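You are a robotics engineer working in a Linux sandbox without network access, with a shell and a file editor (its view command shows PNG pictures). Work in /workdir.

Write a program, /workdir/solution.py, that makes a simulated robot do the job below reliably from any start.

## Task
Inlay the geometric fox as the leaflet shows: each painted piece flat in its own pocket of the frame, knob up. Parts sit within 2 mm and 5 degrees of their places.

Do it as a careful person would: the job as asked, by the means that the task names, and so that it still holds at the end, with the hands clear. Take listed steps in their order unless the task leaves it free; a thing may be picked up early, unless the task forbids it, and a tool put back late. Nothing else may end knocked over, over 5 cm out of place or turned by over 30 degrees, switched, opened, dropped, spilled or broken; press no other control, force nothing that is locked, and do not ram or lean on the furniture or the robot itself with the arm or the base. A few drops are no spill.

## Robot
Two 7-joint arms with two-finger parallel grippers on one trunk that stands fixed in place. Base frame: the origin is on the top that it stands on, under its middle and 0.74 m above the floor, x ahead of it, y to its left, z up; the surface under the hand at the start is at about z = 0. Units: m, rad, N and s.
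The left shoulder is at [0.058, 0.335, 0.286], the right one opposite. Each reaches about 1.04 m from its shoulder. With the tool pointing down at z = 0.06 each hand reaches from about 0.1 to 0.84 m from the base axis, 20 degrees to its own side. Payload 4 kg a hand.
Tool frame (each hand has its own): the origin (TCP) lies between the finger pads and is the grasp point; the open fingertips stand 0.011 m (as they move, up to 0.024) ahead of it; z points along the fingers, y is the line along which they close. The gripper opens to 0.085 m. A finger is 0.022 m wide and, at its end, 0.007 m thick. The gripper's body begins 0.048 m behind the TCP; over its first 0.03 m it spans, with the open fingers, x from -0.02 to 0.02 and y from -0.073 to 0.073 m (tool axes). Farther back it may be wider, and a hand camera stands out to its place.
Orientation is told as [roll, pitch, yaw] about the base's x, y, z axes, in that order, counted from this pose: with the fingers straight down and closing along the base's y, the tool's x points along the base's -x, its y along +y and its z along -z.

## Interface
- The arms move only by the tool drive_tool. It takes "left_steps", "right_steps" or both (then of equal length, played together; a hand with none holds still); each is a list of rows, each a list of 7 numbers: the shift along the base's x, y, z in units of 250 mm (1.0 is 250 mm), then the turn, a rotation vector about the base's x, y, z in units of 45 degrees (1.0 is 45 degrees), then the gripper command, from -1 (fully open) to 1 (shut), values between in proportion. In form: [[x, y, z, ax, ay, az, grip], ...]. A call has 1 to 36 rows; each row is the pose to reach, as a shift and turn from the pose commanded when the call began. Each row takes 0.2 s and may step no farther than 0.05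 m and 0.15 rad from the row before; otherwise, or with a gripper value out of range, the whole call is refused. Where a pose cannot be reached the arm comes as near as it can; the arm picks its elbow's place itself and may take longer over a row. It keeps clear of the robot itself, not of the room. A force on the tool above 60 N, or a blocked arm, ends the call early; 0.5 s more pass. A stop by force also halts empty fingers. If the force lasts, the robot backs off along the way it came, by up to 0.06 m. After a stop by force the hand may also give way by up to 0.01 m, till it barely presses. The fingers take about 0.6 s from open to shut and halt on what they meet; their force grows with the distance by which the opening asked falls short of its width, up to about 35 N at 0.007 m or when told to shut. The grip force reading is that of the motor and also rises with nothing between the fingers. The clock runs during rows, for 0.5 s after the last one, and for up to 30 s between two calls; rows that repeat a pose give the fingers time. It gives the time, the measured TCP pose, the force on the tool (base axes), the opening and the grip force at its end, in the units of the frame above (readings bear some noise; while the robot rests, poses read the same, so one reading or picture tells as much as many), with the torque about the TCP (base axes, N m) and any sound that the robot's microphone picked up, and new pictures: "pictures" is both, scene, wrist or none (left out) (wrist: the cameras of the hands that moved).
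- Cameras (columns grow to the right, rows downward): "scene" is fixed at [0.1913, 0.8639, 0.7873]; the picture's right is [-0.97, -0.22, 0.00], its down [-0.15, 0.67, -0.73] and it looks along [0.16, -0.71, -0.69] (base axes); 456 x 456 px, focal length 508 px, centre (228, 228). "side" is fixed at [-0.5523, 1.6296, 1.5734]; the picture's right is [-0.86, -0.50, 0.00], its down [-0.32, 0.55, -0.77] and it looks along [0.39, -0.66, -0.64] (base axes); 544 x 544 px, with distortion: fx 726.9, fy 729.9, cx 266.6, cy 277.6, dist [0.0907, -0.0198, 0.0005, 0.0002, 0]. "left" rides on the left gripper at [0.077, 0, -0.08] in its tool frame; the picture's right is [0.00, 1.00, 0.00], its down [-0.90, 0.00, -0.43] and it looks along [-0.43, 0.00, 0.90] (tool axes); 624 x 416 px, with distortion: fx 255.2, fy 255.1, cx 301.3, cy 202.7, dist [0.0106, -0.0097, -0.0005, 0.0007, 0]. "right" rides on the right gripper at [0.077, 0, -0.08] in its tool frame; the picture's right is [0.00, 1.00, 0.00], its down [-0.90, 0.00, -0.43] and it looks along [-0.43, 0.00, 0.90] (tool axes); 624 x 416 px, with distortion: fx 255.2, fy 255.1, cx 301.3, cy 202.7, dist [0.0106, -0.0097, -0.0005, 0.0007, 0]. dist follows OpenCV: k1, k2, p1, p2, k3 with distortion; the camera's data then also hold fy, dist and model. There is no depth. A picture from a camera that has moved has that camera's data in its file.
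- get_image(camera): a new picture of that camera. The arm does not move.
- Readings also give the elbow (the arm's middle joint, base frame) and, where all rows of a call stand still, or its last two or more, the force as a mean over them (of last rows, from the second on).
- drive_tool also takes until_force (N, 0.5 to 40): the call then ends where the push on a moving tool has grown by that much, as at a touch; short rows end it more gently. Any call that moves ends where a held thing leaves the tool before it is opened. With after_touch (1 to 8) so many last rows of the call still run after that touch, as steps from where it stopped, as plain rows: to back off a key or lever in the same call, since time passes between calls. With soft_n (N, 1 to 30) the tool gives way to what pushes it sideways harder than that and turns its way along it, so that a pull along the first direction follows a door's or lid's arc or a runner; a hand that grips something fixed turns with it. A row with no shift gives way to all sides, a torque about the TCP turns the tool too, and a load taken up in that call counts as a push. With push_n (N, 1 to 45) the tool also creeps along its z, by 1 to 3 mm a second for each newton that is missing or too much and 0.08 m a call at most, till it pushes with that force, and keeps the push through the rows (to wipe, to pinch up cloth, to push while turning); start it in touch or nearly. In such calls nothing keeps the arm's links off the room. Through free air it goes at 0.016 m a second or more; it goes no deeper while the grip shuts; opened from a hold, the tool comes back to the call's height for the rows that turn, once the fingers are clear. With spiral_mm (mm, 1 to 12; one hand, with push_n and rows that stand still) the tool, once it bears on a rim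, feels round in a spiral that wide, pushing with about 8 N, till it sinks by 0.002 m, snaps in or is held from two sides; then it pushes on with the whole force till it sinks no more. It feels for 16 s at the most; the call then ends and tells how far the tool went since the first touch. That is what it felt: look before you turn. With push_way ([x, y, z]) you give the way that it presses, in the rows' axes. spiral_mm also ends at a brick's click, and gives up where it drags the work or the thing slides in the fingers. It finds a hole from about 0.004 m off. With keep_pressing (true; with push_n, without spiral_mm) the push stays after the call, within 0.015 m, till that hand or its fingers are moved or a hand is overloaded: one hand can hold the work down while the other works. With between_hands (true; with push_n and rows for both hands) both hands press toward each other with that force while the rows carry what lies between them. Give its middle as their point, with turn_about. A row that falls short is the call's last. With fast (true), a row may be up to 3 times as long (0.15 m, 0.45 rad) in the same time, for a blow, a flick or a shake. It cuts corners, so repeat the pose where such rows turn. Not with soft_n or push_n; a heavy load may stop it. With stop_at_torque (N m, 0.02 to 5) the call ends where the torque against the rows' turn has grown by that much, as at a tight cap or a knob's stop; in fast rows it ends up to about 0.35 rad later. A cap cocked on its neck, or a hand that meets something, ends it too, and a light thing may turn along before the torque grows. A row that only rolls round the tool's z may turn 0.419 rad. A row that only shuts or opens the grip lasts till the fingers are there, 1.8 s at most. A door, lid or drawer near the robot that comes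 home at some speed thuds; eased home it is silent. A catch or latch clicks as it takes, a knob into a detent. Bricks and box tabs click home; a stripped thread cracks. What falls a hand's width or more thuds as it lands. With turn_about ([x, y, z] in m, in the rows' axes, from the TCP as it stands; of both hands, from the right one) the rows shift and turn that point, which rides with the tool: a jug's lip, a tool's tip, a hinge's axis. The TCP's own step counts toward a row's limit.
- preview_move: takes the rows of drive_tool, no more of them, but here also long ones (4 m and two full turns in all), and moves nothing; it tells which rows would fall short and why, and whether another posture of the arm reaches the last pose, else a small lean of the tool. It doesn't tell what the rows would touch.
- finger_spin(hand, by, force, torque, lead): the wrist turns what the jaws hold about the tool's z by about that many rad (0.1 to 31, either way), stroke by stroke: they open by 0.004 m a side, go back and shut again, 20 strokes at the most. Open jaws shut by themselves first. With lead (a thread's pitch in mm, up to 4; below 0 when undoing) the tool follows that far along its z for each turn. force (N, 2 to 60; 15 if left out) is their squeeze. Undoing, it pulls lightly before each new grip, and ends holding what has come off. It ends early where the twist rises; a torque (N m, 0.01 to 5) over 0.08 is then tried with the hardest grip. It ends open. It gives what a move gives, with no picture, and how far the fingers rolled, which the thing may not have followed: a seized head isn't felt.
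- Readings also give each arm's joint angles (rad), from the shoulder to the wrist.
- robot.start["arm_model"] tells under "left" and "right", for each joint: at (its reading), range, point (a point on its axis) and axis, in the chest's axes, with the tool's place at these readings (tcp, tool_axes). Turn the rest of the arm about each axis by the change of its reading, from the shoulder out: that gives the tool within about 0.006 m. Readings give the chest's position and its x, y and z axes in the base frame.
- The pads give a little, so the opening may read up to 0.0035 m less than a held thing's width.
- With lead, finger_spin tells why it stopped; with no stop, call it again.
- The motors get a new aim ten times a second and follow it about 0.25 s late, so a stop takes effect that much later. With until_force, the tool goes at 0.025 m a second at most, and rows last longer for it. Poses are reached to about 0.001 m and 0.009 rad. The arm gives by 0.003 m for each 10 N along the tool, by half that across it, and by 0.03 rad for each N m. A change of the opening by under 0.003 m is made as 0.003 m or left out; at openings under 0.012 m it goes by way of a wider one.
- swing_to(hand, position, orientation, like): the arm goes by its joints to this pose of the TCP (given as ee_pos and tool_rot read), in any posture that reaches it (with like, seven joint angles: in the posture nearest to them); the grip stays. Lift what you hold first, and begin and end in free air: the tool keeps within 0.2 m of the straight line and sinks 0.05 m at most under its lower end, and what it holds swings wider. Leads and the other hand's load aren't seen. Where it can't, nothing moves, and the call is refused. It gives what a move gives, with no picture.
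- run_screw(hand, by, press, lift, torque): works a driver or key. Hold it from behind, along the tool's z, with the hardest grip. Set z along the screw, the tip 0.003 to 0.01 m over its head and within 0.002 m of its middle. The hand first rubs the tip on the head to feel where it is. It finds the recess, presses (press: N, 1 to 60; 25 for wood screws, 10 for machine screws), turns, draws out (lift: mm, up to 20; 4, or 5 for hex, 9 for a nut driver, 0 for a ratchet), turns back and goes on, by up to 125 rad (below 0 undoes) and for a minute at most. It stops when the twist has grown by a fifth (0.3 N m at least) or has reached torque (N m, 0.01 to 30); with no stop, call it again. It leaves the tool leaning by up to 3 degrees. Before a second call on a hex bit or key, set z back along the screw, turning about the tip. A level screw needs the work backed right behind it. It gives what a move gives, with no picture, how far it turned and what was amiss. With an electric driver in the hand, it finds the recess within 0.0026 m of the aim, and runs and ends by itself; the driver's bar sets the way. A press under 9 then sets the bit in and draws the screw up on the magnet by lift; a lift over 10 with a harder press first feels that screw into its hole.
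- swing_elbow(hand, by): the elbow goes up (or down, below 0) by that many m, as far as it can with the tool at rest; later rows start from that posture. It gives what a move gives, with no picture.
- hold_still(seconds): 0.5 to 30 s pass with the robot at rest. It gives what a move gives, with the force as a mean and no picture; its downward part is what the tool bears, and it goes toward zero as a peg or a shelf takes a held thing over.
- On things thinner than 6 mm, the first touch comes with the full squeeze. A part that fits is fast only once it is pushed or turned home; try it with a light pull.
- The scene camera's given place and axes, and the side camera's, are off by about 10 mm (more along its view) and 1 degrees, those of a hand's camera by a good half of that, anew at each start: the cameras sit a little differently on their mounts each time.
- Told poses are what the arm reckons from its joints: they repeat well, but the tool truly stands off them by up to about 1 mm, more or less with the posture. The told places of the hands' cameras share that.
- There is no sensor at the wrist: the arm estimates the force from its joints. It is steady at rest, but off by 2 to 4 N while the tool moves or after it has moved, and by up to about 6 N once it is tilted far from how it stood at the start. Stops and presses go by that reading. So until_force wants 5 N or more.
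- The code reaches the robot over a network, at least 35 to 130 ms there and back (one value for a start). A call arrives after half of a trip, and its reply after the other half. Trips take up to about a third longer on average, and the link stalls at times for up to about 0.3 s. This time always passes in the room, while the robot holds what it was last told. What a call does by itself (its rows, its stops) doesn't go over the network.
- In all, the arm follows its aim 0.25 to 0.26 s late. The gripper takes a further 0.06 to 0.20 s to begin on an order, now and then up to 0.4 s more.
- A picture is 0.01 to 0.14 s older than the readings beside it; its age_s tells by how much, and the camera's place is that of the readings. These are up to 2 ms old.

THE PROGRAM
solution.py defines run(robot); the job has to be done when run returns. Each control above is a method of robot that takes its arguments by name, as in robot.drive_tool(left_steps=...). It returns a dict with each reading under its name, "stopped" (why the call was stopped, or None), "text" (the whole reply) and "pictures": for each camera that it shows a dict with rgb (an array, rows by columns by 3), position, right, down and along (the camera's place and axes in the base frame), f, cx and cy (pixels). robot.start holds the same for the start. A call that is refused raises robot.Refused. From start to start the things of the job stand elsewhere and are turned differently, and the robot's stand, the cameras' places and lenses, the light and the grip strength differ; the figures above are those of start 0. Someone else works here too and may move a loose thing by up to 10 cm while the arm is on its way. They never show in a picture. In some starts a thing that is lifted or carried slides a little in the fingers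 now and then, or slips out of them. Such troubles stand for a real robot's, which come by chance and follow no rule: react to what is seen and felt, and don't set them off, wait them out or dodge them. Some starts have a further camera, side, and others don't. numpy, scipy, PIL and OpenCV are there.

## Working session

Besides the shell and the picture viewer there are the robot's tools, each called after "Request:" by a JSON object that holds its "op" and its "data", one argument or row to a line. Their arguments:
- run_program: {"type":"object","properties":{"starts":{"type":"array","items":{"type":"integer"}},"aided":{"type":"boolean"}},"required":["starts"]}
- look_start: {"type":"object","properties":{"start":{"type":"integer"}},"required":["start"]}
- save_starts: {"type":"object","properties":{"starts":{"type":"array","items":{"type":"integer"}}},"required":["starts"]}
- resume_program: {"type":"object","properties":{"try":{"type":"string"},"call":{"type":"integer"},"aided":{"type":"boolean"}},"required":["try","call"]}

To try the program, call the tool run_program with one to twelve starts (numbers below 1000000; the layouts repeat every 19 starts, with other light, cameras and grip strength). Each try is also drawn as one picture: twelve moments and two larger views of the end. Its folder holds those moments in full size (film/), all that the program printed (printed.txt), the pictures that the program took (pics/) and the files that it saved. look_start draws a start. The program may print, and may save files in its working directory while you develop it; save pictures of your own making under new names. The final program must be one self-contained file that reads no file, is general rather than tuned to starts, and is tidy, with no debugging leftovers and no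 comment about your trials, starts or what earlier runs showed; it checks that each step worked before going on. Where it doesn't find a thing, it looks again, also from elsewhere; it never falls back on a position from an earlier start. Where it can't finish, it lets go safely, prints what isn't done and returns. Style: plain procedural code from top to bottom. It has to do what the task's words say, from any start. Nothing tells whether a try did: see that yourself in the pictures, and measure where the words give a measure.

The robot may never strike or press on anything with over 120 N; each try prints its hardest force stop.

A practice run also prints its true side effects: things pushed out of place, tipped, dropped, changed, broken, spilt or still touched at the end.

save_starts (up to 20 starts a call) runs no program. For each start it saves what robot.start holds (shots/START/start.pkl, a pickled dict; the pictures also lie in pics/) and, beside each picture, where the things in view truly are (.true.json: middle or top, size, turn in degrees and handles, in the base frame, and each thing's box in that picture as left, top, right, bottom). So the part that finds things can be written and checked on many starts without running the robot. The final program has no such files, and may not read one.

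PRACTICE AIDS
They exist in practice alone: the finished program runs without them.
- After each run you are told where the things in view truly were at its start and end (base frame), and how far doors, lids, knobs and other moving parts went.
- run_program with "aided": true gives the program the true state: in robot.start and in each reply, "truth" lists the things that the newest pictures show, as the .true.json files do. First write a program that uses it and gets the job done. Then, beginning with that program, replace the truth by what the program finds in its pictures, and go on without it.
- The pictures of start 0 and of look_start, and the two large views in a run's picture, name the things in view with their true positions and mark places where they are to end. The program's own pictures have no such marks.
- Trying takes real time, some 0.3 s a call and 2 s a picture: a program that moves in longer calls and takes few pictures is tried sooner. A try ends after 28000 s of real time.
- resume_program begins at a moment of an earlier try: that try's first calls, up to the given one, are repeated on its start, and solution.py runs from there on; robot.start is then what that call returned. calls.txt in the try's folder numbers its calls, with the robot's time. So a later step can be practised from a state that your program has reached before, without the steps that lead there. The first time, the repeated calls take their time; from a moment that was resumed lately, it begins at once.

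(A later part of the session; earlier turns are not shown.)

```bash
cd /workdir && cat dev/p5_job.py dev/tail.py
```

```text
# ---------------------------------------------------------------- finding the frame and the pieces

def without(view, bodies):
    """A view with these convex bodies left out."""
    view = dict(view, free=view["free"].copy())
    for body in bodies:
        blot(view, view["free"], body, 2)
    return view


def bodies_of(name, piece):
    return [apply(piece, body_of(name)), apply(piece, KNOB_BODY)]


def unplaced(job):
    return [name for name in PIECES if name not in job["placed"]]


def seat_in(job, name):
    return job["frame"] @ seat_of(name)


def seated_knobs(job, but=None):
    return [apply(seat_in(job, name), KNOB_BODY) for name in job["placed"] if name != but]


def see_frame(job, view):
    """Update the frame's pose from a view; tells whether the view shows the frame well enough."""
    seated = [body for name in job["placed"] for body in bodies_of(name, seat_in(job, name))]
    frame, share = fit_frame(without(view, seated), job["frame"], unplaced(job))
    if share < 0.6:
        frame, share = search_frame(view, unplaced(job))
        log("!! frame searched")  #D
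    log(f"  frame {share:.2f}", gap(job["frame"], frame) * 1000)  #D
    if share >= 0.6:
        job["frame"] = frame
    return share >= 0.6


def overview(job):
    """Views of the whole frame from two fixed places, each set right by the frame that it shows."""
    views = []
    for side in (-1, 1):
        for hands in (["right"], HANDS):
            view = look_at(job, apply(job["frame"], MIDDLE + [0.012, 0.075 * side, 0]), 0.26, hands, -1.4)
            if view and see_frame(job, view):
                views.append(dict(view, frame=job["frame"]))
                break
    return [dict(view, frame=job["frame"], pose=job["frame"] @ inv(view["frame"]) @ view["pose"]) for view in views]


def calibrate(job, hand):
    """Find the frame, and from views all round it how this hand's camera sits and sees colour."""
    points = [job["board"][:3, 3]] + [np.array([0.33, y, FRAME_TOP]) for y in (-0.2, 0.2, 0.0, -0.35, 0.35)]
    for point in points:
        view = look_at(job, point, 0.34, [hand])
        frame, share = search_frame(view, PIECES) if view else (None, 0)
        if share > 0.6:
            break
    else:
        return False
    job["board"] = frame @ pose(MIDDLE)
    views, frames = [view], [frame]
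    for heading, distance in ((0.0, 0.22), (1.6, 0.25), (3.1, 0.22), (-1.6, 0.25), (0.8, 0.3), (-2.4, 0.3)):
        view = look_at(job, job["board"][:3, 3], distance, [hand], heading)
        frame, share = search_frame(view, PIECES) if view else (None, 0)
        if share > 0.6:
            views.append(view)
            frames.append(frame)
        if len(views) >= 5:
            mount, job["frame"], residual = fit_mount(views, frames, PIECES)
            log("mount", hand, gap(np.eye(4), mount) * 1000, f"{residual:.2f}", job["frame"][:3, 3], yaw_of(job["frame"]))  #D
            if residual < 0.6:
                white = job["cameras"][hand]["white"] * np.median(list(map(plate_white, views, frames)), 0)
                job["cameras"][hand] = {"white": white, "mount": mount, "calibrated": True}
                job["board"] = job["frame"] @ pose(MIDDLE)
                return True
    return False


def apart(one, other):
    """The distance between two poses, seen from above."""
    return norm((one - other)[:2, 3])


def forget(job, place, radius):
    job["loose"] = [guess for guess in job["loose"] if apart(guess["pose"], place) > radius]


def remember(job, guess):
    """Add a loose piece to those known; of two guesses at one place the better one stays."""
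    if guess["score"] > DOUBTFUL and all(other["score"] < guess["score"] or apart(other["pose"], guess["pose"]) > 0.026
                                         for other in job["loose"]):
        forget(job, guess["pose"], 0.026)
        job["loose"].append(guess)


def known(job, name, least):
    """The best guess at a loose piece, if it scores at least this; else None."""
    guesses = [guess for guess in job["loose"] if guess["name"] == name and guess["score"] >= least]
    return best_of(guesses) if guesses else None


def note_beside_frame(job, view):
    """Remember the loose pieces that a view shows beside the frame."""
    plate = apply(job["frame"], np.r_[at_height(PLATE, 0), at_height(PLATE, BOARD_TOP - FRAME_TOP)])
    middle = job["board"][:3, 3]

    def allowed(places):
        ahead, aside = places[..., 0] - middle[0], abs(places[..., 1] - middle[1])
        return (ahead < LEAFLET_FOOT + 0.12 * (aside > 0.23)) & (aside < BOARD_HALF[0] + 0.24)

    for guess in detect_pieces(without(view, [plate]), allowed, unplaced(job)):
        remember(job, guess)


def note_on_frame(job, views, name):
    """Remember this piece if it lies where the frame has changed since the last piece went in."""
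    knobs, guesses = seated_knobs(job), []
    views = [without(view, knobs) for view in views]
    for view, before in zip(views, job["before"]):
        for patch in changed_patches(view, before)[:2]:
            rest = np.ones_like(view["free"])
            blot(view, rest, patch, 3)
            inside, middle, eye = dict(view, free=view["free"] * (1 - rest)), patch.mean(0), view["pose"][:3, 3]
            middle += (eye - middle) * 0.01 / (eye - middle)[2]
            guesses += [rate(views, name, piece, False) for tilt in [np.zeros(3), *TILTS[6::2]]
                        for _, piece in match_outlines(inside, pose(middle, turn(tilt)), [name], 0.027)]
    guesses = [guess for guess in sorted(guesses, key=lambda guess: -guess["score"])
               if all(apart(guess["pose"], seat_in(job, other)) > 0.01 for other in job["placed"])]
    guesses = [judge(views, name, guess["pose"], TILTS) for guess in guesses[:4]]
    log("  on frame", [(round(g["score"], 2), g["pose"][:3, 3].round(3).tolist(), round(tilt_of(g["pose"]), 2)) for g in guesses])  #D
    if guesses:
        remember(job, best_of(guesses))


def look_around(job, point, distance):
    view = look_at(job, np.r_[point[:2], BOARD_TOP], distance)
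    if view:
        note_beside_frame(job, view)


def survey(job, shift):
    """Look over the board and the table round it for loose pieces."""
    x, y, _ = job["board"][:3, 3]
    half = [(x + 0.08, 0.26), (x + 0.08, 0.42), (x - 0.1, 0.42), (x - 0.1, 0.24)]
    points = ([(ahead, y + aside) for ahead, aside in half] + [(0.07, 0.17), (0.14, 0), (0.05, -0.17)]
              + [(ahead, y - aside) for ahead, aside in half[::-1]])
    for point in points:
        look_around(job, np.add(point, shift), 0.28)
    log("survey", [(g["name"], round(g["score"], 2), g["pose"][:3, 3].round(3).tolist()) for g in job["loose"]])  #D


def search(job, name, point, attempt):
    """Look for a piece round the place where it was last, then on the frame, then everywhere."""
    if beside_frame(job["frame"], point) > -0.02:
        look_around(job, point, 0.24)
    if not known(job, name, SURE):
        note_on_frame(job, overview(job), name)
    if not known(job, name, SURE if attempt % 3 == 2 else DOUBTFUL):
        job["loose"] = [guess for guess in job["loose"] if guess["name"] == name]
        survey(job, 0.04 * ROUND[5 * attempt % 12])


def examine(job, views, earlier):
    """The best guess, from all these close views, at the piece that lies where an earlier one has it."""
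    views = [without(view, seated_knobs(job)) for view in views]
    guesses = [earlier] + recognise(views[0], earlier["pose"][:3, 3], unplaced(job), 0.012)
    best = best_of([judge(views, guess["name"], guess["pose"]) for guess in guesses])
    if best["score"] < 0.85:
        best = best_of([best] + [judge(views, guess["name"], guess["pose"], TILTS) for guess in (earlier, best)])
    log("  examine", [(best["name"], round(best["score"], 2), best["flat"])], best["pose"][:3, 3] * 1000, f"yaw {np.degrees(yaw_of(best['pose'])):.1f} tilt {np.degrees(tilt_of(best['pose'])):.1f}")  #D
    return best


def is_seated(job, views, name):
    """Whether these views show a piece flat in its pocket."""
    seat, body = seat_in(job, name), body_of(name)
    views = [dict(without(view, seated_knobs(job, name)), setting="seated") for view in views]
    piece, shares = fit_piece(views, name, seat, seat, [0.002, 0.002, 0.003, 0.1, 0.1, 0.05], (4, 3, 2, 2))
    off = abs(apply(piece, body) - apply(seat, body)).max()
    job.setdefault("stats", []).append((name, shares, off))  #D
    if name == job["placed"][-1] or off > 1.8 * MM or np.mean(shares) < 0.85: log(f"  seated {name} {np.round(shares, 2)} {off * 1000:.1f}", gap(seat_of(name), inv(job["frame"]) @ piece) * 1000)  #D
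    return (len(views) > 1 and np.mean(shares) > 0.75 and off < 2.2 * MM
            and min(paint_penalty(view, name, piece) for view in views) < 0.2)


# ---------------------------------------------------------------- taking a piece and laying it in

def shift_tool(job, hand, view, targets, stride, **options):
    """Drive the tool through poses that were worked out in a view taken where it stands."""
    return drive(job, hand, [nudge(tool_of(job, hand), gap(view["tool"], target)) for target in targets],
                 stride, **options)


def let_go(job, hand, opening):
    """Open the fingers and draw the hand straight back."""
    set_opening(job, hand, opening)
    drive(job, hand, [tool_of(job, hand) @ pose(-UP * APPROACH)])


def is_holding(job, hand):
    return job["openings"][hand] == 0 and job["now"][hand + "_width"] > 0.006


def set_down(job, hand):
    """Lower whatever the fingers hold until it touches."""
    if is_holding(job, hand):
        drive(job, hand, [raised(tool_of(job, hand), -CARRY_HEIGHT)], 0.003, until_force=6)


def approach(job, guess, skip):
    """Bring a hand over a piece in a way that also reaches its pocket; gives the plan, or None."""
    goal = seat_in(job, guess["name"])
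    plans = list(islice(ways_to_move(job, guess["name"], guess["pose"], goal), 16))
    for plan in plans[skip:] + plans[:skip]:
        hand, grip = plan["hand"], plan["grip"]
        arm, at_knob = job["arms"][hand], guess["pose"] @ grip
        above = at_knob @ pose([-0.045, 0, -APPROACH - 0.005])
        if clearance(job, above) < 0.008:
            above = at_knob @ pose([0, 0, -APPROACH - 0.02])
        joints = solve(arm, above, plan["joints"], np.arange(7) != 2)
        log(" plan", hand, f"lean {tilt_of(grip):.2f}", plan["joints"])  #D
        if (slack_of(arm, joints) > 0.05 and travel(job, hand, above, joints)
                and can_reach(job, hand, [at_knob] + [piece @ grip for piece in plan["path"] + [goal]])):
            return plan
    log("!! no plan", len(plans))  #D
    return None


def close_in(job, plan, guess):
    """Bring the open fingers round a piece's knob, checking it twice; gives the last guess, or None."""
    hand, name, views = plan["hand"], plan["name"], []
    set_opening(job, hand, PICK_OPENING)
    for distance, stride, options in ((0.032, 0.035, {}), (0, 0.005, {"until_force": 10})):
        views.append(photograph(job, hand))
        expected, guess = guess["pose"], examine(job, views, guess)
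        forget(job, expected, 0.02)
        latest = rate(views[-1:], guess["name"], guess["pose"], guess["flat"])
        if min(guess["score"], latest["score"]) <= DOUBTFUL:
            return None
        remember(job, guess)
        if guess["name"] != name or norm(gap(expected, guess["pose"])[3:]) > 0.25:
            return None
        target = guess["pose"] @ plan["grip"] @ pose(-UP * distance)
        if not shift_tool(job, hand, views[-1], [target], stride, **options):
            return None
    return guess


def grasp(job, plan, guess):
    """Shut the fingers on a piece's knob and measure how they hold it; tells whether they do."""
    hand = plan["hand"]
    width = set_opening(job, hand, 0)
    log(f"  width {width * 1000:.1f}", job["now"][hand + "_force"])  #D
    forget(job, guess["pose"], 0.02)
    if not 0.008 < width < 0.016:
        return False
    view = dict(photograph(job, hand), setting="held")
    spread = [0.001, 0.001, 0.0003, 0.005, 0.005, 0.05] if guess["flat"] else [0.001] * 3 + [0.03] * 3
    piece, (share,) = fit_piece([view], plan["name"], guess["pose"], guess["pose"], spread, (3, 2, 2))
    log(f"  grasped {share:.2f}", gap(inv(plan["grip"]), inv(view["tool"]) @ guess["pose"]) * 1000, gap(inv(plan["grip"]), inv(view["tool"]) @ piece) * 1000)  #D
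    plan["held"] = inv(view["tool"]) @ piece if share > 0.6 else inv(plan["grip"])
    return True


def carry(job, plan):
    """Lift the held piece and take it over its pocket; tells whether it got there."""
    hand, tool = plan["hand"], tool_of(job, plan["hand"])
    lift = max(0.02, CARRY_HEIGHT - (tool @ plan["held"])[2, 3])
    return (drive(job, hand, [raised(tool, lift)], 0.02)
            and drive(job, hand, [piece @ plan["grip"] for piece in plan["path"]])
            and not forced_drop(job, plan)  #D
            and is_holding(job, hand))


def lay_in(job, plan):
    """Line the held piece up with its pocket, both seen in one view, and lower it; tells whether it could."""
    hand, name = plan["hand"], plan["name"]
    for attempt in range(6):
        view = photograph(job, hand)
        piece, share = fit_held(view, name, view["tool"] @ plan["held"])
        log(f"  held {share:.2f}", gap(plan["held"], inv(view["tool"]) @ piece) * 1000)  #D
        if share < 0.4 or not is_holding(job, hand) or not see_frame(job, without(view, bodies_of(name, piece))):
            return False
        log("  off seat", gap(seat_of(name), inv(job["frame"]) @ piece) * 1000)  #D
        target = raised(seat_in(job, name), HOVER) @ inv(piece) @ view["tool"]
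        error = gap(view["tool"], target)
        if attempt == 5 or (norm(error[:2]) < 0.7 * MM and abs(error[2]) < 4 * MM and norm(error[3:]) < 0.014):
            break
        if not shift_tool(job, hand, view, [raised(target, max(0, -error[2] - 0.006)), target], 0.005, until_force=12):
            return False
    bottom = tool_of(job, hand)[2, 3] + error[2] + 0.3 * MM - HOVER
    shift_tool(job, hand, view, [target, raised(target, 0.3 * MM - HOVER)], 0.0015, until_force=8)
    short = tool_of(job, hand)[2, 3] - bottom
    log(f"  down {short * 1000:.1f}", job["now"][hand + "_force"])  #D
    if short > 1.5 * MM and not job["now"]["stopped"]:
        drive(job, hand, [raised(tool_of(job, hand), short - 1 * MM)])
    return True


def check(job, name):
    """Count a piece as placed if it lies flat in its pocket, and make sure that the others still do."""
    job["placed"].append(name)
    views = overview(job)
    unseated = [other for other in job["placed"] if not is_seated(job, views, other)]
    if not unseated:
        job["before"] = views
    for other in [name] if name in unseated else unseated:
        job["placed"].remove(other)
        if views:
            remember(job, judge(views, other, raised(seat_in(job, other), 3 * MM), TILTS))


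def inlay(job, guess, skip):
    """One go at taking a loose piece to its pocket; gives the place where the piece was last."""
    name, point = guess["name"], guess["pose"][:3, 3]
    plan = approach(job, guess, skip)
    if plan is None:
        forget(job, guess["pose"], 0.02)
        return point
    hand, guess = plan["hand"], close_in(job, plan, guess)
    if guess is None or not grasp(job, plan, guess):
        let_go(job, hand, PICK_OPENING)
        return point
    if not (carry(job, plan) and lay_in(job, plan)):
        set_down(job, hand)
    piece = tool_of(job, hand) @ plan["held"]
    let_go(job, hand, RELEASE_OPENING)
    if apart(piece, seat_in(job, name)) < 0.01:
        check(job, name)
    return piece[:3, 3]


def place(job, name):
    """Keep at a piece until it is in its pocket; tells whether it is."""
    guess = known(job, name, DOUBTFUL)
    point = (guess["pose"] if guess else job["board"])[:3, 3]
    for attempt in range(10):
        if attempt or not known(job, name, SURE):
            search(job, name, point, attempt)
        guess = known(job, name, DOUBTFUL)
        guess = rescue(job, name, guess)  #D
        log("==", name, attempt, job["now"]["clock"], guess and round(guess["score"], 2))  #D
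        if guess:
            point = inlay(job, guess, attempt // 2 * 3)
        if name in job["placed"]:
            return True
    return False


def run(robot):
    job = {"robot": robot, "now": robot.start, "busy": "left", "openings": dict.fromkeys(HANDS, FULL_OPENING),
           "arms": {hand: arm_of(robot.start, hand) for hand in HANDS},
           "cameras": {hand: {"white": np.full(3, 200.0), "mount": np.eye(4), "calibrated": False}
                       for hand in HANDS},
           "board": pose([0.3, 0, FRAME_TOP]), "frame": None, "before": [], "loose": [], "placed": []}
    try:
        if calibrate(job, "right") and calibrate(job, "left"):
            survey(job, (0, 0))
            job["before"] = overview(job)
            for _ in range(2 * len(PIECES)):
                if not unplaced(job) or not place(job, unplaced(job)[0]):
                    break
        else:
            print("The frame was not seen well enough.")
    except robot.Refused as error:
        print("The robot refused a move:", error)
        set_down(job, job["busy"])
        let_go(job, job["busy"], PICK_OPENING)
    park(job, job["busy"])
    print("Not in place: " + ", ".join(unplaced(job)) + "." if unplaced(job) else "The fox is inlaid.")


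import pickle
np.set_printoptions(precision=2, suppress=True, linewidth=170)
KEPT = [0]


def log(*items):
    with open("log.txt", "a") as file:
        print(" ".join(map(str, items)).replace("np.float64", "").replace("array", ""), file=file)


def keep(job, hand, reply):
    picture = reply['pictures'][hand]
    KEPT[0] += 1
    log(f"  [pic {KEPT[0]} {hand} t={job['now']['clock']:.0f}]")
    pickle.dump({"truth": reply.get("truth"), "hand": hand, "picture": picture, "now": {k: v for k, v in job["now"].items() if k != "pictures"},
                 "job": {k: v for k, v in job.items() if k not in ("robot", "now", "before", "stats", "truth")}}, open(f"k{KEPT[0]:03d}.pkl", "wb"))
    job["truth"] = reply.get("truth")


DROPS = 0.0
DROPPED = set()


def forced_drop(job, plan):
    hand, name = plan["hand"], plan["name"]
    rng = np.random.default_rng(int(job["now"]["clock"] * 1000))
    if name in DROPPED or rng.random() >= DROPS:
        DROPPED.add(name)
        return False
    DROPPED.add(name)
    for _ in range(30):
        spot = apply(job["frame"], np.array([rng.uniform(-0.1, 0.135), rng.uniform(-0.155, 0.13), 0]))
        piece = pose(np.r_[spot[:2], CARRY_HEIGHT], turn(UP * (yaw_of(job["frame"]) + rng.uniform(-0.8, 0.8))))
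        way = np.r_[ROUND[rng.integers(12)], 0] * 0.05
        poses = [pose(way * k) @ piece for k in (-1, 0, 1)]
        if path_is_free(job, hand, name, plan["grip"], joints_of(job, hand), [plan["path"][-1]] + poses):
            break
    else:
        return False
    drive(job, hand, [poses[0] @ plan["grip"]])
    job["openings"][hand] = 0.03
    drive(job, hand, [poses[2] @ plan["grip"]], 0.03)
    log("!! forced drop", name, spot)
    return True


def rescue(job, name, guess):
    truth = [t for t in job.get("truth") or [] if t["name"] == name + " piece"]
    if not DROPS or not truth or name not in DROPPED:
        return guess
    t = truth[0]
    outline = shape_of(name)
    axes = turn(UP * np.radians(t["yaw"]))
    piece = pose(np.array(t["centre"]) - axes @ np.r_[(outline.min(0) + outline.max(0)) / 2, 0.004], axes)
    good = guess and apart(guess["pose"], piece) < 0.008 and abs(np.degrees(tilt_of(guess["pose"])) - t["tilt"]) < 8
    log("!! found" if good else "!! MISSED", name, t["centre"], t["yaw"], t["tilt"], guess and (round(guess["score"], 2), round(np.degrees(tilt_of(guess["pose"])))))
    if good or (guess and apart(guess["pose"], piece) < 0.008):
        return guess
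    views = overview(job)
    guess = judge(views, name, piece, TILTS) if views else {"name": name, "pose": piece, "flat": True}
    guess["score"] = 0.9
    remember(job, guess)
    return guess
```

```bash
cd /workdir && grep -E '!!|on frame|ended|== .* [1-9] [0-9]' runs/012_*/log.txt | cut -c1-260
```

```text
runs/012_start11/log.txt:drive ended stopped in row 10 (left hand): the force on the tool changed by as much as was asked; the commanded pose now lies on the row's line, as far along as the tool got [ 0.27 -0.18 -4.73  1.5   7.38 -0.53] [-1.7, 1.0, 2.2]
runs/012_start11/log.txt:== left eye 1 247.5 0.98
runs/012_start11/log.txt:drive ended stopped in row 10 (left hand): the force on the tool changed by as much as was asked; the commanded pose now lies on the row's line, as far along as the tool got [ 0.46  0.32 -4.87  2.06  0.42  2.65] [-1.3, 1.1, 2.0]
runs/012_start11/log.txt:== left eye 2 262.1 0.99
runs/012_start11/log.txt:== forehead 1 357.8 0.84
runs/012_start11/log.txt:== forehead 2 370.2 0.83
runs/012_start18/log.txt:drive ended stopped in row 9 (right hand): the force on the tool changed by as much as was asked; the commanded pose now lies on the row's line, as far along as the tool got [-0.28 -0.44 -3.09  3.53 -5.33 -1.39] [0.0, -0.6, -0.7]
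runs/012_start18/log.txt:== right leg 1 661.0 0.95
runs/012_start19/log.txt:drive ended None [-0.27  0.35 -4.33 -0.9  -1.42  0.2 ] [-0.9, 2.1, 6.3]
runs/012_start19/log.txt:== left cheek 1 375.7 0.98
runs/012_start2/log.txt:== right eye 1 283.1 0.96
runs/012_start2/log.txt:drive ended stopped in row 4 (right hand): the held thing left the tool; the commanded pose is now the measured one [-78.62 173.58   0.59   4.68   2.28 964.39] [-0.9, -0.4, -0.8]
runs/012_start2/log.txt:== tail 1 708.2 0.88
runs/012_start20/log.txt:== left eye 1 256.1 0.95
runs/012_start22/log.txt:drive ended stopped in row 9 (left hand): the held thing left the tool; the commanded pose is now the measured one [-0.14 -0.3  -0.06 -1.73  1.    1.61] [-1.4, -0.8, 0.2]
runs/012_start22/log.txt:  on frame [((0.91), [0.441, 0.053, 0.035], (0.0)), ((0.91), [0.441, 0.053, 0.035], (0.0)), ((0.91), [0.441, 0.053, 0.035], (0.0)), ((0.91), [0.441, 0.053, 0.035], (0.0))]
runs/012_start22/log.txt:== left ear 1 211.2 0.91
runs/012_start22/log.txt:drive ended stopped in row 5 (right hand): the held thing left the tool; the commanded pose is now the measured one [-1.26 -2.05 -7.07  3.79 -0.08  4.82] [2.4, 1.5, -1.5]
runs/012_start7/log.txt:drive ended stopped in row 9 (right hand): the force on the tool changed by as much as was asked; the commanded pose now lies on the row's line, as far along as the tool got [ 0.11  0.02 -3.79  2.23  5.54 -6.32] [-0.3, -3.1, -0.5]
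runs/012_start7/log.txt:drive ended stopped in row 9 (left hand): the force on the tool changed by as much as was asked; the commanded pose now lies on the row's line, as far along as the tool got [-0.15 -0.04 -3.23 -4.65  0.33 -4.21] [0.8, 1.7, 0.5]
```

```bash
cd /workdir && sed -n '/== left eye 0/,/== right eye 0/p' runs/012_start11/log.txt | cut -c1-220; echo ------; sed -n '/== forehead 0/,/== left cheek 0/p' runs/012_start11/log.txt | cut -c1-220
```

```text
== left eye 0 218.5 0.98
 plan left lean 0.00 [ 0.19  0.63  0.    2.   -0.    0.51 -2.49]
  [pic 39 left t=237]
  examine [('left eye', (0.94), True)] [452.93 253.45  16.  ] yaw 84.0 tilt 0.0
  [pic 40 left t=239]
  examine [('left eye', (0.63), True)] [455.76 253.43   8.  ] yaw 84.1 tilt 0.0
drive ended stopped in row 10 (left hand): the force on the tool changed by as much as was asked; the commanded pose now lies on the row's line, as far along as the tool got [ 0.27 -0.18 -4.73  1.5   7.38 -0.53] [-1.7, 1
  [pic 41 left t=248]
== left eye 1 247.5 0.98
 plan left lean 0.00 [ 0.19  0.63  0.    2.   -0.    0.51 -2.49]
  [pic 42 left t=251]
  examine [('left eye', (0.95), True)] [452.66 253.45  16.  ] yaw 84.0 tilt 0.0
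  [pic 43 left t=253]
  examine [('left eye', (0.65), True)] [453.29 252.49   8.01] yaw 84.0 tilt 0.0
drive ended stopped in row 10 (left hand): the force on the tool changed by as much as was asked; the commanded pose now lies on the row's line, as far along as the tool got [ 0.46  0.32 -4.87  2.06  0.42  2.65] [-1.3, 1
  [pic 44 left t=262]
== left eye 2 262.1 0.99
 plan left lean 0.00 [ 0.19  0.63  0.    2.    0.    0.51 -2.07]
  [pic 45 left t=266]
  examine [('left eye', (0.97), True)] [452.44 253.82  16.  ] yaw 83.9 tilt 0.0
  [pic 46 left t=267]
  examine [('left eye', (0.65), False)] [454.31 254.34  13.7 ] yaw 84.5 tilt 8.7
  width 12.1 [-1.3, 1.9, 5.1]
  [pic 47 left t=273]
  grasped 0.22 [ 1.15 -0.61  2.87 -2.91 -3.86  5.17] [  1.47  -1.12   3.01 -13.59  -8.19  21.06]
  [pic 48 left t=283]
  held 0.68 [  0.07   0.45   0.86  -0.91  -0.87 201.29]
  frame 0.92 [ 1.09 -4.16 -1.5   2.76 -8.64 45.72]
  off seat [  -1.84    0.19   35.97  -10.63    1.54 -250.78]
  [pic 49 left t=285]
  held 0.71 [  0.24   0.54   0.35  -2.68  -0.01 199.61]
  frame 0.86 [ 0.04 -0.38  0.3   0.92  0.47  0.12]
  off seat [-0.05 -0.13  9.76 -4.27 -3.14  1.21]
  down 1.4 [-1.6, 1.1, 3.8]
  [pic 50 right t=301]
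  frame 0.97 [ -1.39   5.03   1.04  -3.12   8.03 -46.42]
  [pic 51 right t=303]
  frame 0.97 [ 0.4  -0.47  0.05 -0.6   0.09  0.56]
  seated left eye [0.93 0.98] 0.8 [ 0.12 -0.66 -0.1  -0.95  2.74 -3.92]
== right eye 0 303.2 0.96
------
== forehead 0 334.8 0.84
 plan left lean 0.00 [-0.04  0.79  0.    1.63 -0.02  0.87 -2.34]
  [pic 60 left t=349]
  examine [('forehead', (0.84), False)] [516.8  334.55  13.02] yaw 101.5 tilt 8.8
  [pic 61 left t=352]
  examine [('forehead', (0.56), True)] [518.71 334.04   8.  ] yaw 101.9 tilt 0.0
  [pic 62 left t=358]
== forehead 1 357.8 0.84
 plan left lean 0.00 [-0.01  0.72  0.    1.81 -0.    0.61 -2.59]
  [pic 63 left t=362]
  examine [('forehead', (0.89), False)] [517.   334.78  15.92] yaw 100.4 tilt 9.7
  [pic 64 left t=364]
  examine [('forehead', (0.47), True)] [518.65 334.14   8.  ] yaw 102.0 tilt 0.0
  [pic 65 left t=370]
== forehead 2 370.2 0.83
 plan left lean 0.00 [-0.01  0.72  0.    1.81 -0.    0.61 -2.16]
  [pic 66 left t=374]
  examine [('forehead', (0.86), False)] [516.81 335.23  16.7 ] yaw 100.3 tilt 10.5
  [pic 67 left t=377]
  examine [('forehead', (0.57), False)] [518.8  335.13  12.63] yaw 100.5 tilt 9.8
  width 11.7 [0.3, -0.3, 3.2]
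  [pic 68 left t=383]
  grasped 0.73 [-0.36 -0.4   1.39  3.71 -3.01  3.29] [-0.97  1.63  0.75  0.95 -6.23 -0.92]
  [pic 69 left t=393]
  held 0.81 [ 0.15  0.14 -0.82 -3.55 -4.25 -2.01]
  frame 0.93 [-0.11 -4.66 -1.16  2.21 -8.02 45.17]
  off seat [ -2.65  -0.59  37.62  -7.05   8.16 -37.65]
  [pic 70 left t=396]
  held 0.73 [ 0.17  0.1  -0.59 -4.45 -4.24 -1.17]
  frame 0.88 [-0.27 -0.21 -0.04  0.26  0.44 -0.83]
  off seat [-0.89  0.08  9.66 -4.54  0.37 -3.99]
  [pic 71 left t=397]
  held 0.78 [ 0.16  0.09 -0.57 -2.72 -3.98  1.74]
  frame 0.88 [ 0.01 -0.27  0.2  -0.64  0.19  0.63]
  off seat [-0.11  0.32 10.19  3.21 -1.07 -0.47]
  down 0.1 [-0.2, 1.0, 0.4]
  [pic 72 right t=413]
  frame 0.97 [  0.26   5.29   0.52  -1.5    6.72 -45.  ]
  [pic 73 right t=415]
  frame 0.97 [-0.16 -0.53  0.29 -0.69  1.13  0.17]
  seated forehead [0.91 0.97] 0.5 [  0.25   0.34  -0.17 -11.24   9.36   1.82]
== left cheek 0 415.2 0.98
```

```bash
cd /workdir && sed -n '/== left cheek 0/,/== right cheek 0/p' runs/012_start19/log.txt | cut -c1-220; echo -----; sed -n '/== left ear 0/,/== right ear 0/p' runs/012_start22/log.txt | cut -c1-220; echo -----;  sed -n '/== tail 0/,$p' runs/012_start2/log.txt | cut -c1-220
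```

```text
== left cheek 0 349.9 0.98
 plan left lean 0.00 [ 1.26  1.    0.    1.1   0.    1.04 -1.14]
  [pic 59 left t=366]
  examine [('left cheek', (0.97), True)] [ 247.51 -267.03   16.  ] yaw -18.9 tilt 0.0
  [pic 60 left t=367]
  examine [('left cheek', (0.76), True)] [ 245.78 -266.81    8.02] yaw -19.0 tilt 0.0
drive ended None [-0.27  0.35 -4.33 -0.9  -1.42  0.2 ] [-0.9, 2.1, 6.3]
  [pic 61 left t=376]
== left cheek 1 375.7 0.98
 plan left lean 0.00 [ 1.26  1.    0.    1.1   0.    1.04 -1.14]
  [pic 62 left t=379]
  examine [('left cheek', (0.97), True)] [ 247.32 -266.67   16.  ] yaw -18.9 tilt 0.0
  [pic 63 left t=381]
  examine [('left cheek', (0.83), True)] [ 247.58 -266.26   15.97] yaw -18.8 tilt 0.0
  width 12.0 [-0.5, -0.4, 0.5]
  [pic 64 left t=387]
  grasped 0.82 [-0.27  0.18  0.3   4.37  3.67  0.35] [ 0.16 -0.29  0.33  4.3   3.81  3.87]
  [pic 65 left t=393]
  held 0.88 [ 0.01 -0.12  0.32  1.3   2.84  1.3 ]
  frame 0.91 [  0.11  -0.63   0.1   -0.37   2.96 -11.8 ]
  off seat [-0.4  -0.53 35.19 15.47 -1.16  8.55]
  [pic 66 left t=396]
  held 0.90 [ 0.07 -0.08  0.44 -0.29  1.06  2.98]
  frame 0.86 [ 0.06 -0.01  0.12 -0.02 -0.11  0.29]
  off seat [ 0.1  -0.56  9.68 -6.32 -2.33 -2.24]
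  down -0.0 [-0.7, 0.2, 0.3]
  [pic 67 right t=412]
  frame 0.94 [ 0.   -0.04 -0.25  1.3  -3.83 10.51]
  [pic 68 right t=414]
  frame 0.93 [ 0.35  0.58  0.03 -0.92  0.99  1.01]
  seated left cheek [0.95 0.97] 0.7 [-0.62  0.01 -0.24  4.95 -7.93  1.08]
== right cheek 0 413.9 0.9
-----
== left ear 0 152.5 0.98
 plan left lean 0.00 [ 1.5   0.83  0.    1.54 -0.    0.77  2.4 ]
swing refused left [ 0.13 -0.23  0.14] it found no way there; nothing moved
 plan left lean 0.00 [ 1.5   0.83  0.    1.54 -0.    0.77  2.19]
  [pic 24 left t=170]
  examine [('left ear', (0.97), True)] [  93.9  -199.19    8.  ] yaw 88.6 tilt 0.0
  [pic 25 left t=172]
  examine [('left ear', (0.86), False)] [  94.06 -199.16    7.27] yaw 88.7 tilt 0.4
  width 12.0 [0.1, -1.0, 1.1]
  [pic 26 left t=178]
  grasped 0.85 [ 0.4   0.22  0.29 -5.7  -0.8   4.44] [ -0.08   0.04  -0.   -11.1    1.04   0.32]
drive ended stopped in row 9 (left hand): the held thing left the tool; the commanded pose is now the measured one [-0.14 -0.3  -0.06 -1.73  1.    1.61] [-1.4, -0.8, 0.2]
  [pic 27 right t=204]
  frame 0.95 [ 0.28  0.03  0.36  1.41 -1.7  -0.44]
  [pic 28 right t=206]
  frame 0.94 [-0.21  0.08  0.06 -1.3   1.57  0.24]
  seated left ear [0.44 0.48] 8.3 [  -0.31    0.78   -3.51  -44.92 -207.88   20.68]
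  [pic 29 right t=209]
  frame 0.92 [ 0.3   0.09 -0.29  0.95 -1.42 -0.29]
  [pic 30 right t=211]
  frame 0.92 [ 0.01 -0.13  0.23 -0.87  1.43  0.55]
  on frame [((0.91), [0.441, 0.053, 0.035], (0.0)), ((0.91), [0.441, 0.053, 0.035], (0.0)), ((0.91), [0.441, 0.053, 0.035], (0.0)), ((0.91), [0.441, 0.053, 0.035], (0.0))]
== left ear 1 211.2 0.91
 plan right lean 0.00 [ 0.78  0.8   0.    1.48 -0.    0.86  0.67]
  [pic 31 right t=221]
  examine [('left ear', (0.89), True)] [441.59  52.81  35.  ] yaw -97.1 tilt 0.0
  [pic 32 right t=223]
  examine [('left ear', (0.86), True)] [441.57  53.09  34.97] yaw -96.7 tilt 0.0
  width 12.0 [-0.6, -0.3, -0.8]
  [pic 33 right t=227]
  grasped 0.52 [-0.44  0.25  0.04  3.21  0.45 -3.1 ] [-0.09 -0.02  0.07  3.23  0.53  0.18]
  [pic 34 right t=230]
  held 0.82 [-0.02 -0.09 -0.03  2.26  1.46  2.62]
  frame 0.89 [ 0.21  0.5   0.48 -0.35 -0.68 -0.14]
  off seat [ 0.83 -0.78 34.94 -5.91  2.8  -1.3 ]
  [pic 35 right t=232]
  held 0.84 [-0.   -0.04 -0.03  2.49  3.55 -1.33]
  frame 0.88 [-0.36  0.28  0.05  0.43  0.06 -0.85]
  off seat [ 0.08  0.27 10.48 -3.42 -3.24  3.32]
  down -0.3 [-0.1, 0.9, 1.4]
  [pic 36 right t=240]
  frame 0.96 [ 0.04 -0.76 -0.64  1.37 -1.35  1.07]
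  [pic 37 right t=242]
  frame 0.96 [-0.23 -0.04  0.1  -1.56  2.19 -0.18]
  seated left ear [0.87 0.97] 0.4 [-0.29  0.11 -0.27  4.66  4.5   2.97]
== right ear 0 242.3 0.91
-----
== tail 0 683.5 0.97
 plan right lean 0.20 [-0.29  0.58  0.    2.15 -0.07  0.6  -0.15]
  [pic 119 right t=692]
  examine [('tail', (0.98), True)] [ 344.74 -399.06   16.  ] yaw -160.8 tilt 0.0
  [pic 120 right t=694]
  examine [('tail', (0.86), True)] [ 344.72 -399.31   15.98] yaw -160.9 tilt 0.0
  width 11.5 [0.4, -1.4, 0.2]
  [pic 121 right t=698]
  grasped 0.71 [0.31 0.18 0.58 3.4  0.16 2.74] [ 0.87  0.11  0.47  4.18 -0.68  0.49]
drive ended stopped in row 4 (right hand): the held thing left the tool; the commanded pose is now the measured one [-78.62 173.58   0.59   4.68   2.28 964.39] [-0.9, -0.4, -0.8]
  [pic 122 right t=708]
== tail 1 708.2 0.88
 plan right lean 0.20 [-0.22  0.57  0.    2.18 -0.09  0.58 -0.18]
  [pic 123 right t=715]
  examine [('tail', (0.98), True)] [ 340.95 -373.76   16.  ] yaw -159.2 tilt 0.0
  [pic 124 right t=717]
  examine [('tail', (0.86), True)] [ 341.   -374.     15.96] yaw -159.3 tilt 0.0
  width 11.5 [-0.4, -1.1, 1.2]
  [pic 125 right t=721]
  grasped 0.70 [ 0.39 -0.64  0.58 -3.59  0.04  3.3 ] [ 1.01  0.07  0.43 -4.24 -0.69 -2.22]
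  [pic 126 right t=726]
  held 0.91 [ 0.37  0.07  2.06  6.64 -9.84 21.21]
  frame 0.88 [ 0.59 -0.16 -0.6   2.92  0.12 -3.48]
  off seat [ -0.44  -0.23  32.54  -4.28 -11.65 -19.34]
  [pic 127 right t=728]
  held 0.92 [ 0.52  0.12  1.82 11.72 -2.85 25.64]
  frame 0.83 [-0.05 -0.12 -0.1  -0.11  0.65  0.4 ]
  off seat [-0.42  0.01 10.21 -0.79  9.37 -3.45]
  down 0.5 [-0.2, 0.3, -1.5]
  [pic 128 right t=739]
  frame 0.94 [-0.05  0.59  0.38 -0.95 -2.19  2.07]
  [pic 129 right t=741]
  frame 0.94 [-0.22 -0.55  0.33 -1.89  1.38  1.46]
  seated tail [0.95 0.95] 1.2 [ 0.12 -0.19 -0.15 28.61  0.51  7.76]
```

```bash
cd /workdir && grep -E '^mount' runs/012_*/log.txt | cut -c1-200; echo; grep -B8 -A8 'stopped in row 9 (.*force' runs/012_start7/log.txt runs/012_start18/log.txt | cut -c1-200 | sed 's/runs.012_//'
```

```text
runs/012_start11/log.txt:mount right [-5.89 -1.85 10.13  3.43  2.68  3.41] 0.15 [0.35 0.02 0.03] -1.5688754910208838
runs/012_start11/log.txt:mount left [  1.66   3.09  -0.77  -1.21   3.66 -43.89] 0.19 [0.35 0.02 0.03] -1.5235391040256903
runs/012_start16/log.txt:mount right [ 2.78  2.82 -0.22 -2.61 -1.15 -1.96] 0.25 [ 0.35 -0.08  0.03] -1.5701415699060026
runs/012_start16/log.txt:mount left [ 4.9  -7.    1.99 -4.39 -2.66 -5.48] 0.16 [ 0.35 -0.08  0.03] -1.5628778333859064
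runs/012_start18/log.txt:mount right [ 3.3   3.3  -4.26 -7.07 -5.39 10.63] 0.25 [0.35 0.02 0.03] -1.5771276988304024
runs/012_start18/log.txt:mount left [ 2.81  3.8  -5.71  0.81  3.49 -6.23] 0.16 [0.35 0.02 0.03] -1.5631313300240517
runs/012_start19/log.txt:mount right [ 2.06 -4.44 -6.35  4.57  6.75  3.26] 0.23 [0.36 0.1  0.03] -1.5658449725953698
runs/012_start19/log.txt:mount left [  7.37  -2.84  -5.86  -1.3  -17.63  14.73] 0.22 [0.36 0.1  0.03] -1.5781697749202241
runs/012_start2/log.txt:mount right [-1.7   2.14 11.86 -8.36 -8.66 -4.02] 0.25 [ 0.35 -0.08  0.03] -1.5696682724754352
runs/012_start2/log.txt:mount left [  2.07   0.13  -3.08 -11.15   3.23  13.41] 0.13 [ 0.35 -0.08  0.03] -1.5773757634828403
runs/012_start20/log.txt:mount right [-2.98  0.02  3.51  1.38 -3.59 -4.44] 0.18 [ 0.35 -0.08  0.03] -1.5708614704814186
runs/012_start20/log.txt:mount left [ -3.47  -0.46   2.11  -1.78  -5.34 -12.43] 0.12 [ 0.35 -0.08  0.03] -1.5530718404815402
runs/012_start22/log.txt:mount right [ -0.83  -2.23 -13.62 -17.73  11.37   3.89] 0.18 [0.35 0.02 0.03] -1.5715066720823312
runs/012_start22/log.txt:mount left [ 3.46 -3.73  8.65  8.38 11.75  1.28] 0.24 [0.35 0.02 0.03] -1.5690909064238692
runs/012_start33/log.txt:mount right [ 4.03  0.85  5.33 -2.92 -2.67 16.82] 0.24 [0.3  0.07 0.03] -1.5800307467007813
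runs/012_start33/log.txt:mount left [ 1.15 -5.55 -0.06  1.04 -2.4   0.23] 0.22 [0.3  0.07 0.03] -1.5627905495072476
runs/012_start6/log.txt:mount right [ 1.17 -1.67  0.34 -6.43 -7.71  2.91] 0.17 [0.35 0.12 0.03] -1.5718056675746124
runs/012_start6/log.txt:mount left [ 1.67 -2.43 -7.22 14.91  5.01  8.82] 0.19 [0.35 0.12 0.03] -1.5741892545658889
runs/012_start7/log.txt:mount right [-3.96  5.31 -7.14 -1.67  9.46  6.72] 0.09 [0.35 0.12 0.03] -1.5696600180241933
runs/012_start7/log.txt:mount left [ -4.47   3.06   6.09 -16.16   1.02  -1.42] 0.12 [0.35 0.12 0.03] -1.5616975386849636

start7/log.txt-  [pic 34 right t=215]
start7/log.txt-  held 0.89 [-0.08 -0.09  0.1   0.59  1.58  2.8 ]
start7/log.txt-  frame 0.96 [-0.27 -0.29 -0.17  0.09 -2.19  0.11]
start7/log.txt-  off seat [ 1.02  0.68 35.15  0.46 -6.06  2.9 ]
start7/log.txt-  [pic 35 right t=217]
start7/log.txt-  held 0.92 [-0.06 -0.03  0.07 -0.57 -1.78 -0.2 ]
start7/log.txt-  frame 0.94 [-0.14  0.21  0.16  0.25  0.45 -0.08]
start7/log.txt-  off seat [-0.08 -0.25 10.19 -5.47  3.76 -2.68]
start7/log.txt:drive ended stopped in row 9 (right hand): the force on the tool changed by as much as was asked; the commanded pose now lies on the row's line, as far along as the tool got [ 
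start7/log.txt-  down 3.8 [-0.3, -3.1, -0.5]
start7/log.txt-  [pic 36 right t=232]
start7/log.txt-  frame 0.98 [ 0.24  0.19  0.17  0.31  0.72 -0.36]
start7/log.txt-  [pic 37 right t=234]
start7/log.txt-  frame 0.98 [-0.19 -0.45 -0.14 -0.65  1.16  0.24]
start7/log.txt-  seated right ear [0.9  0.95] 0.4 [-0.09 -0.24  0.03 -8.8  -8.13  2.95]
start7/log.txt-== left eye 0 233.7 0.98
start7/log.txt- plan right lean 0.40 [ 1.07  1.16  0.    0.82 -0.36  0.92  1.  ]
--
start7/log.txt-  [pic 72 left t=430]
start7/log.txt-  held 0.88 [ 0.03  0.08 -0.12  0.01  1.86  0.29]
start7/log.txt-  frame 0.96 [-1.78 -1.02  0.27  1.01  4.33  6.48]
start7/log.txt-  off seat [-0.85  0.71 35.87  6.6  -2.2   3.25]
start7/log.txt-  [pic 73 left t=432]
start7/log.txt-  held 0.90 [ 0.02  0.15 -0.04  0.76 -1.94 -2.33]
start7/log.txt-  frame 0.96 [ 0.27  0.01 -0.1  -0.03 -0.67 -0.37]
start7/log.txt-  off seat [-0.34 -0.23  9.74 -8.14 -0.22 -2.61]
start7/log.txt:drive ended stopped in row 9 (left hand): the force on the tool changed by as much as was asked; the commanded pose now lies on the row's line, as far along as the tool got [-0
start7/log.txt-  down 3.2 [0.8, 1.7, 0.5]
start7/log.txt-  [pic 74 right t=450]
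start7/log.txt-  frame 0.99 [ 1.43  1.08 -0.04 -0.65 -3.83 -6.62]
start7/log.txt-  [pic 75 right t=452]
start7/log.txt-  frame 0.99 [ 0.18 -0.07 -0.32 -0.05  0.05  0.05]
start7/log.txt-  seated right cheek [0.97 0.97] 0.5 [ 0.45 -0.48 -0.03  8.55 -0.98 -2.7 ]
start7/log.txt-== left shoulder 0 452.5 0.97
start7/log.txt- plan left lean 0.00 [-0.33  0.64  0.    1.97  0.    0.53  1.06]
--
start18/log.txt-  [pic 63 right t=393]
start18/log.txt-  held 0.74 [-0.   -0.09  0.23 -0.06  2.24 -2.89]
start18/log.txt-  frame 0.89 [-0.11 -0.42 -0.01  1.6   2.1   1.81]
start18/log.txt-  off seat [ 0.18 -0.81 34.97  0.89  2.83  5.14]
start18/log.txt-  [pic 64 right t=395]
start18/log.txt-  held 0.82 [ 0.05 -0.07  0.38 -0.81  1.01  1.13]
start18/log.txt-  frame 0.82 [ 0.12 -0.08  0.02 -0.1  -0.04  0.04]
start18/log.txt-  off seat [ 0.15 -0.05 10.19  0.3   3.8  -7.58]
start18/log.txt:drive ended stopped in row 9 (right hand): the force on the tool changed by as much as was asked; the commanded pose now lies on the row's line, as far along as the tool got [
start18/log.txt-  down 3.1 [0.0, -0.6, -0.7]
start18/log.txt-  [pic 65 right t=411]
start18/log.txt-  frame 0.94 [ 0.27 -0.57  0.05 -0.81 -3.8  -0.92]
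start18/log.txt-  [pic 66 right t=413]
start18/log.txt-  frame 0.93 [-0.21  1.17  0.13 -0.47  1.61 -0.88]
start18/log.txt-  seated left cheek [0.92 0.95] 0.7 [-0.58 -0.34  0.21 15.05 -9.81  5.9 ]
start18/log.txt-== right cheek 0 412.8 0.95
start18/log.txt- plan right lean 0.20 [ 1.21  1.23  0.    0.62 -0.03  1.1   0.16]
```

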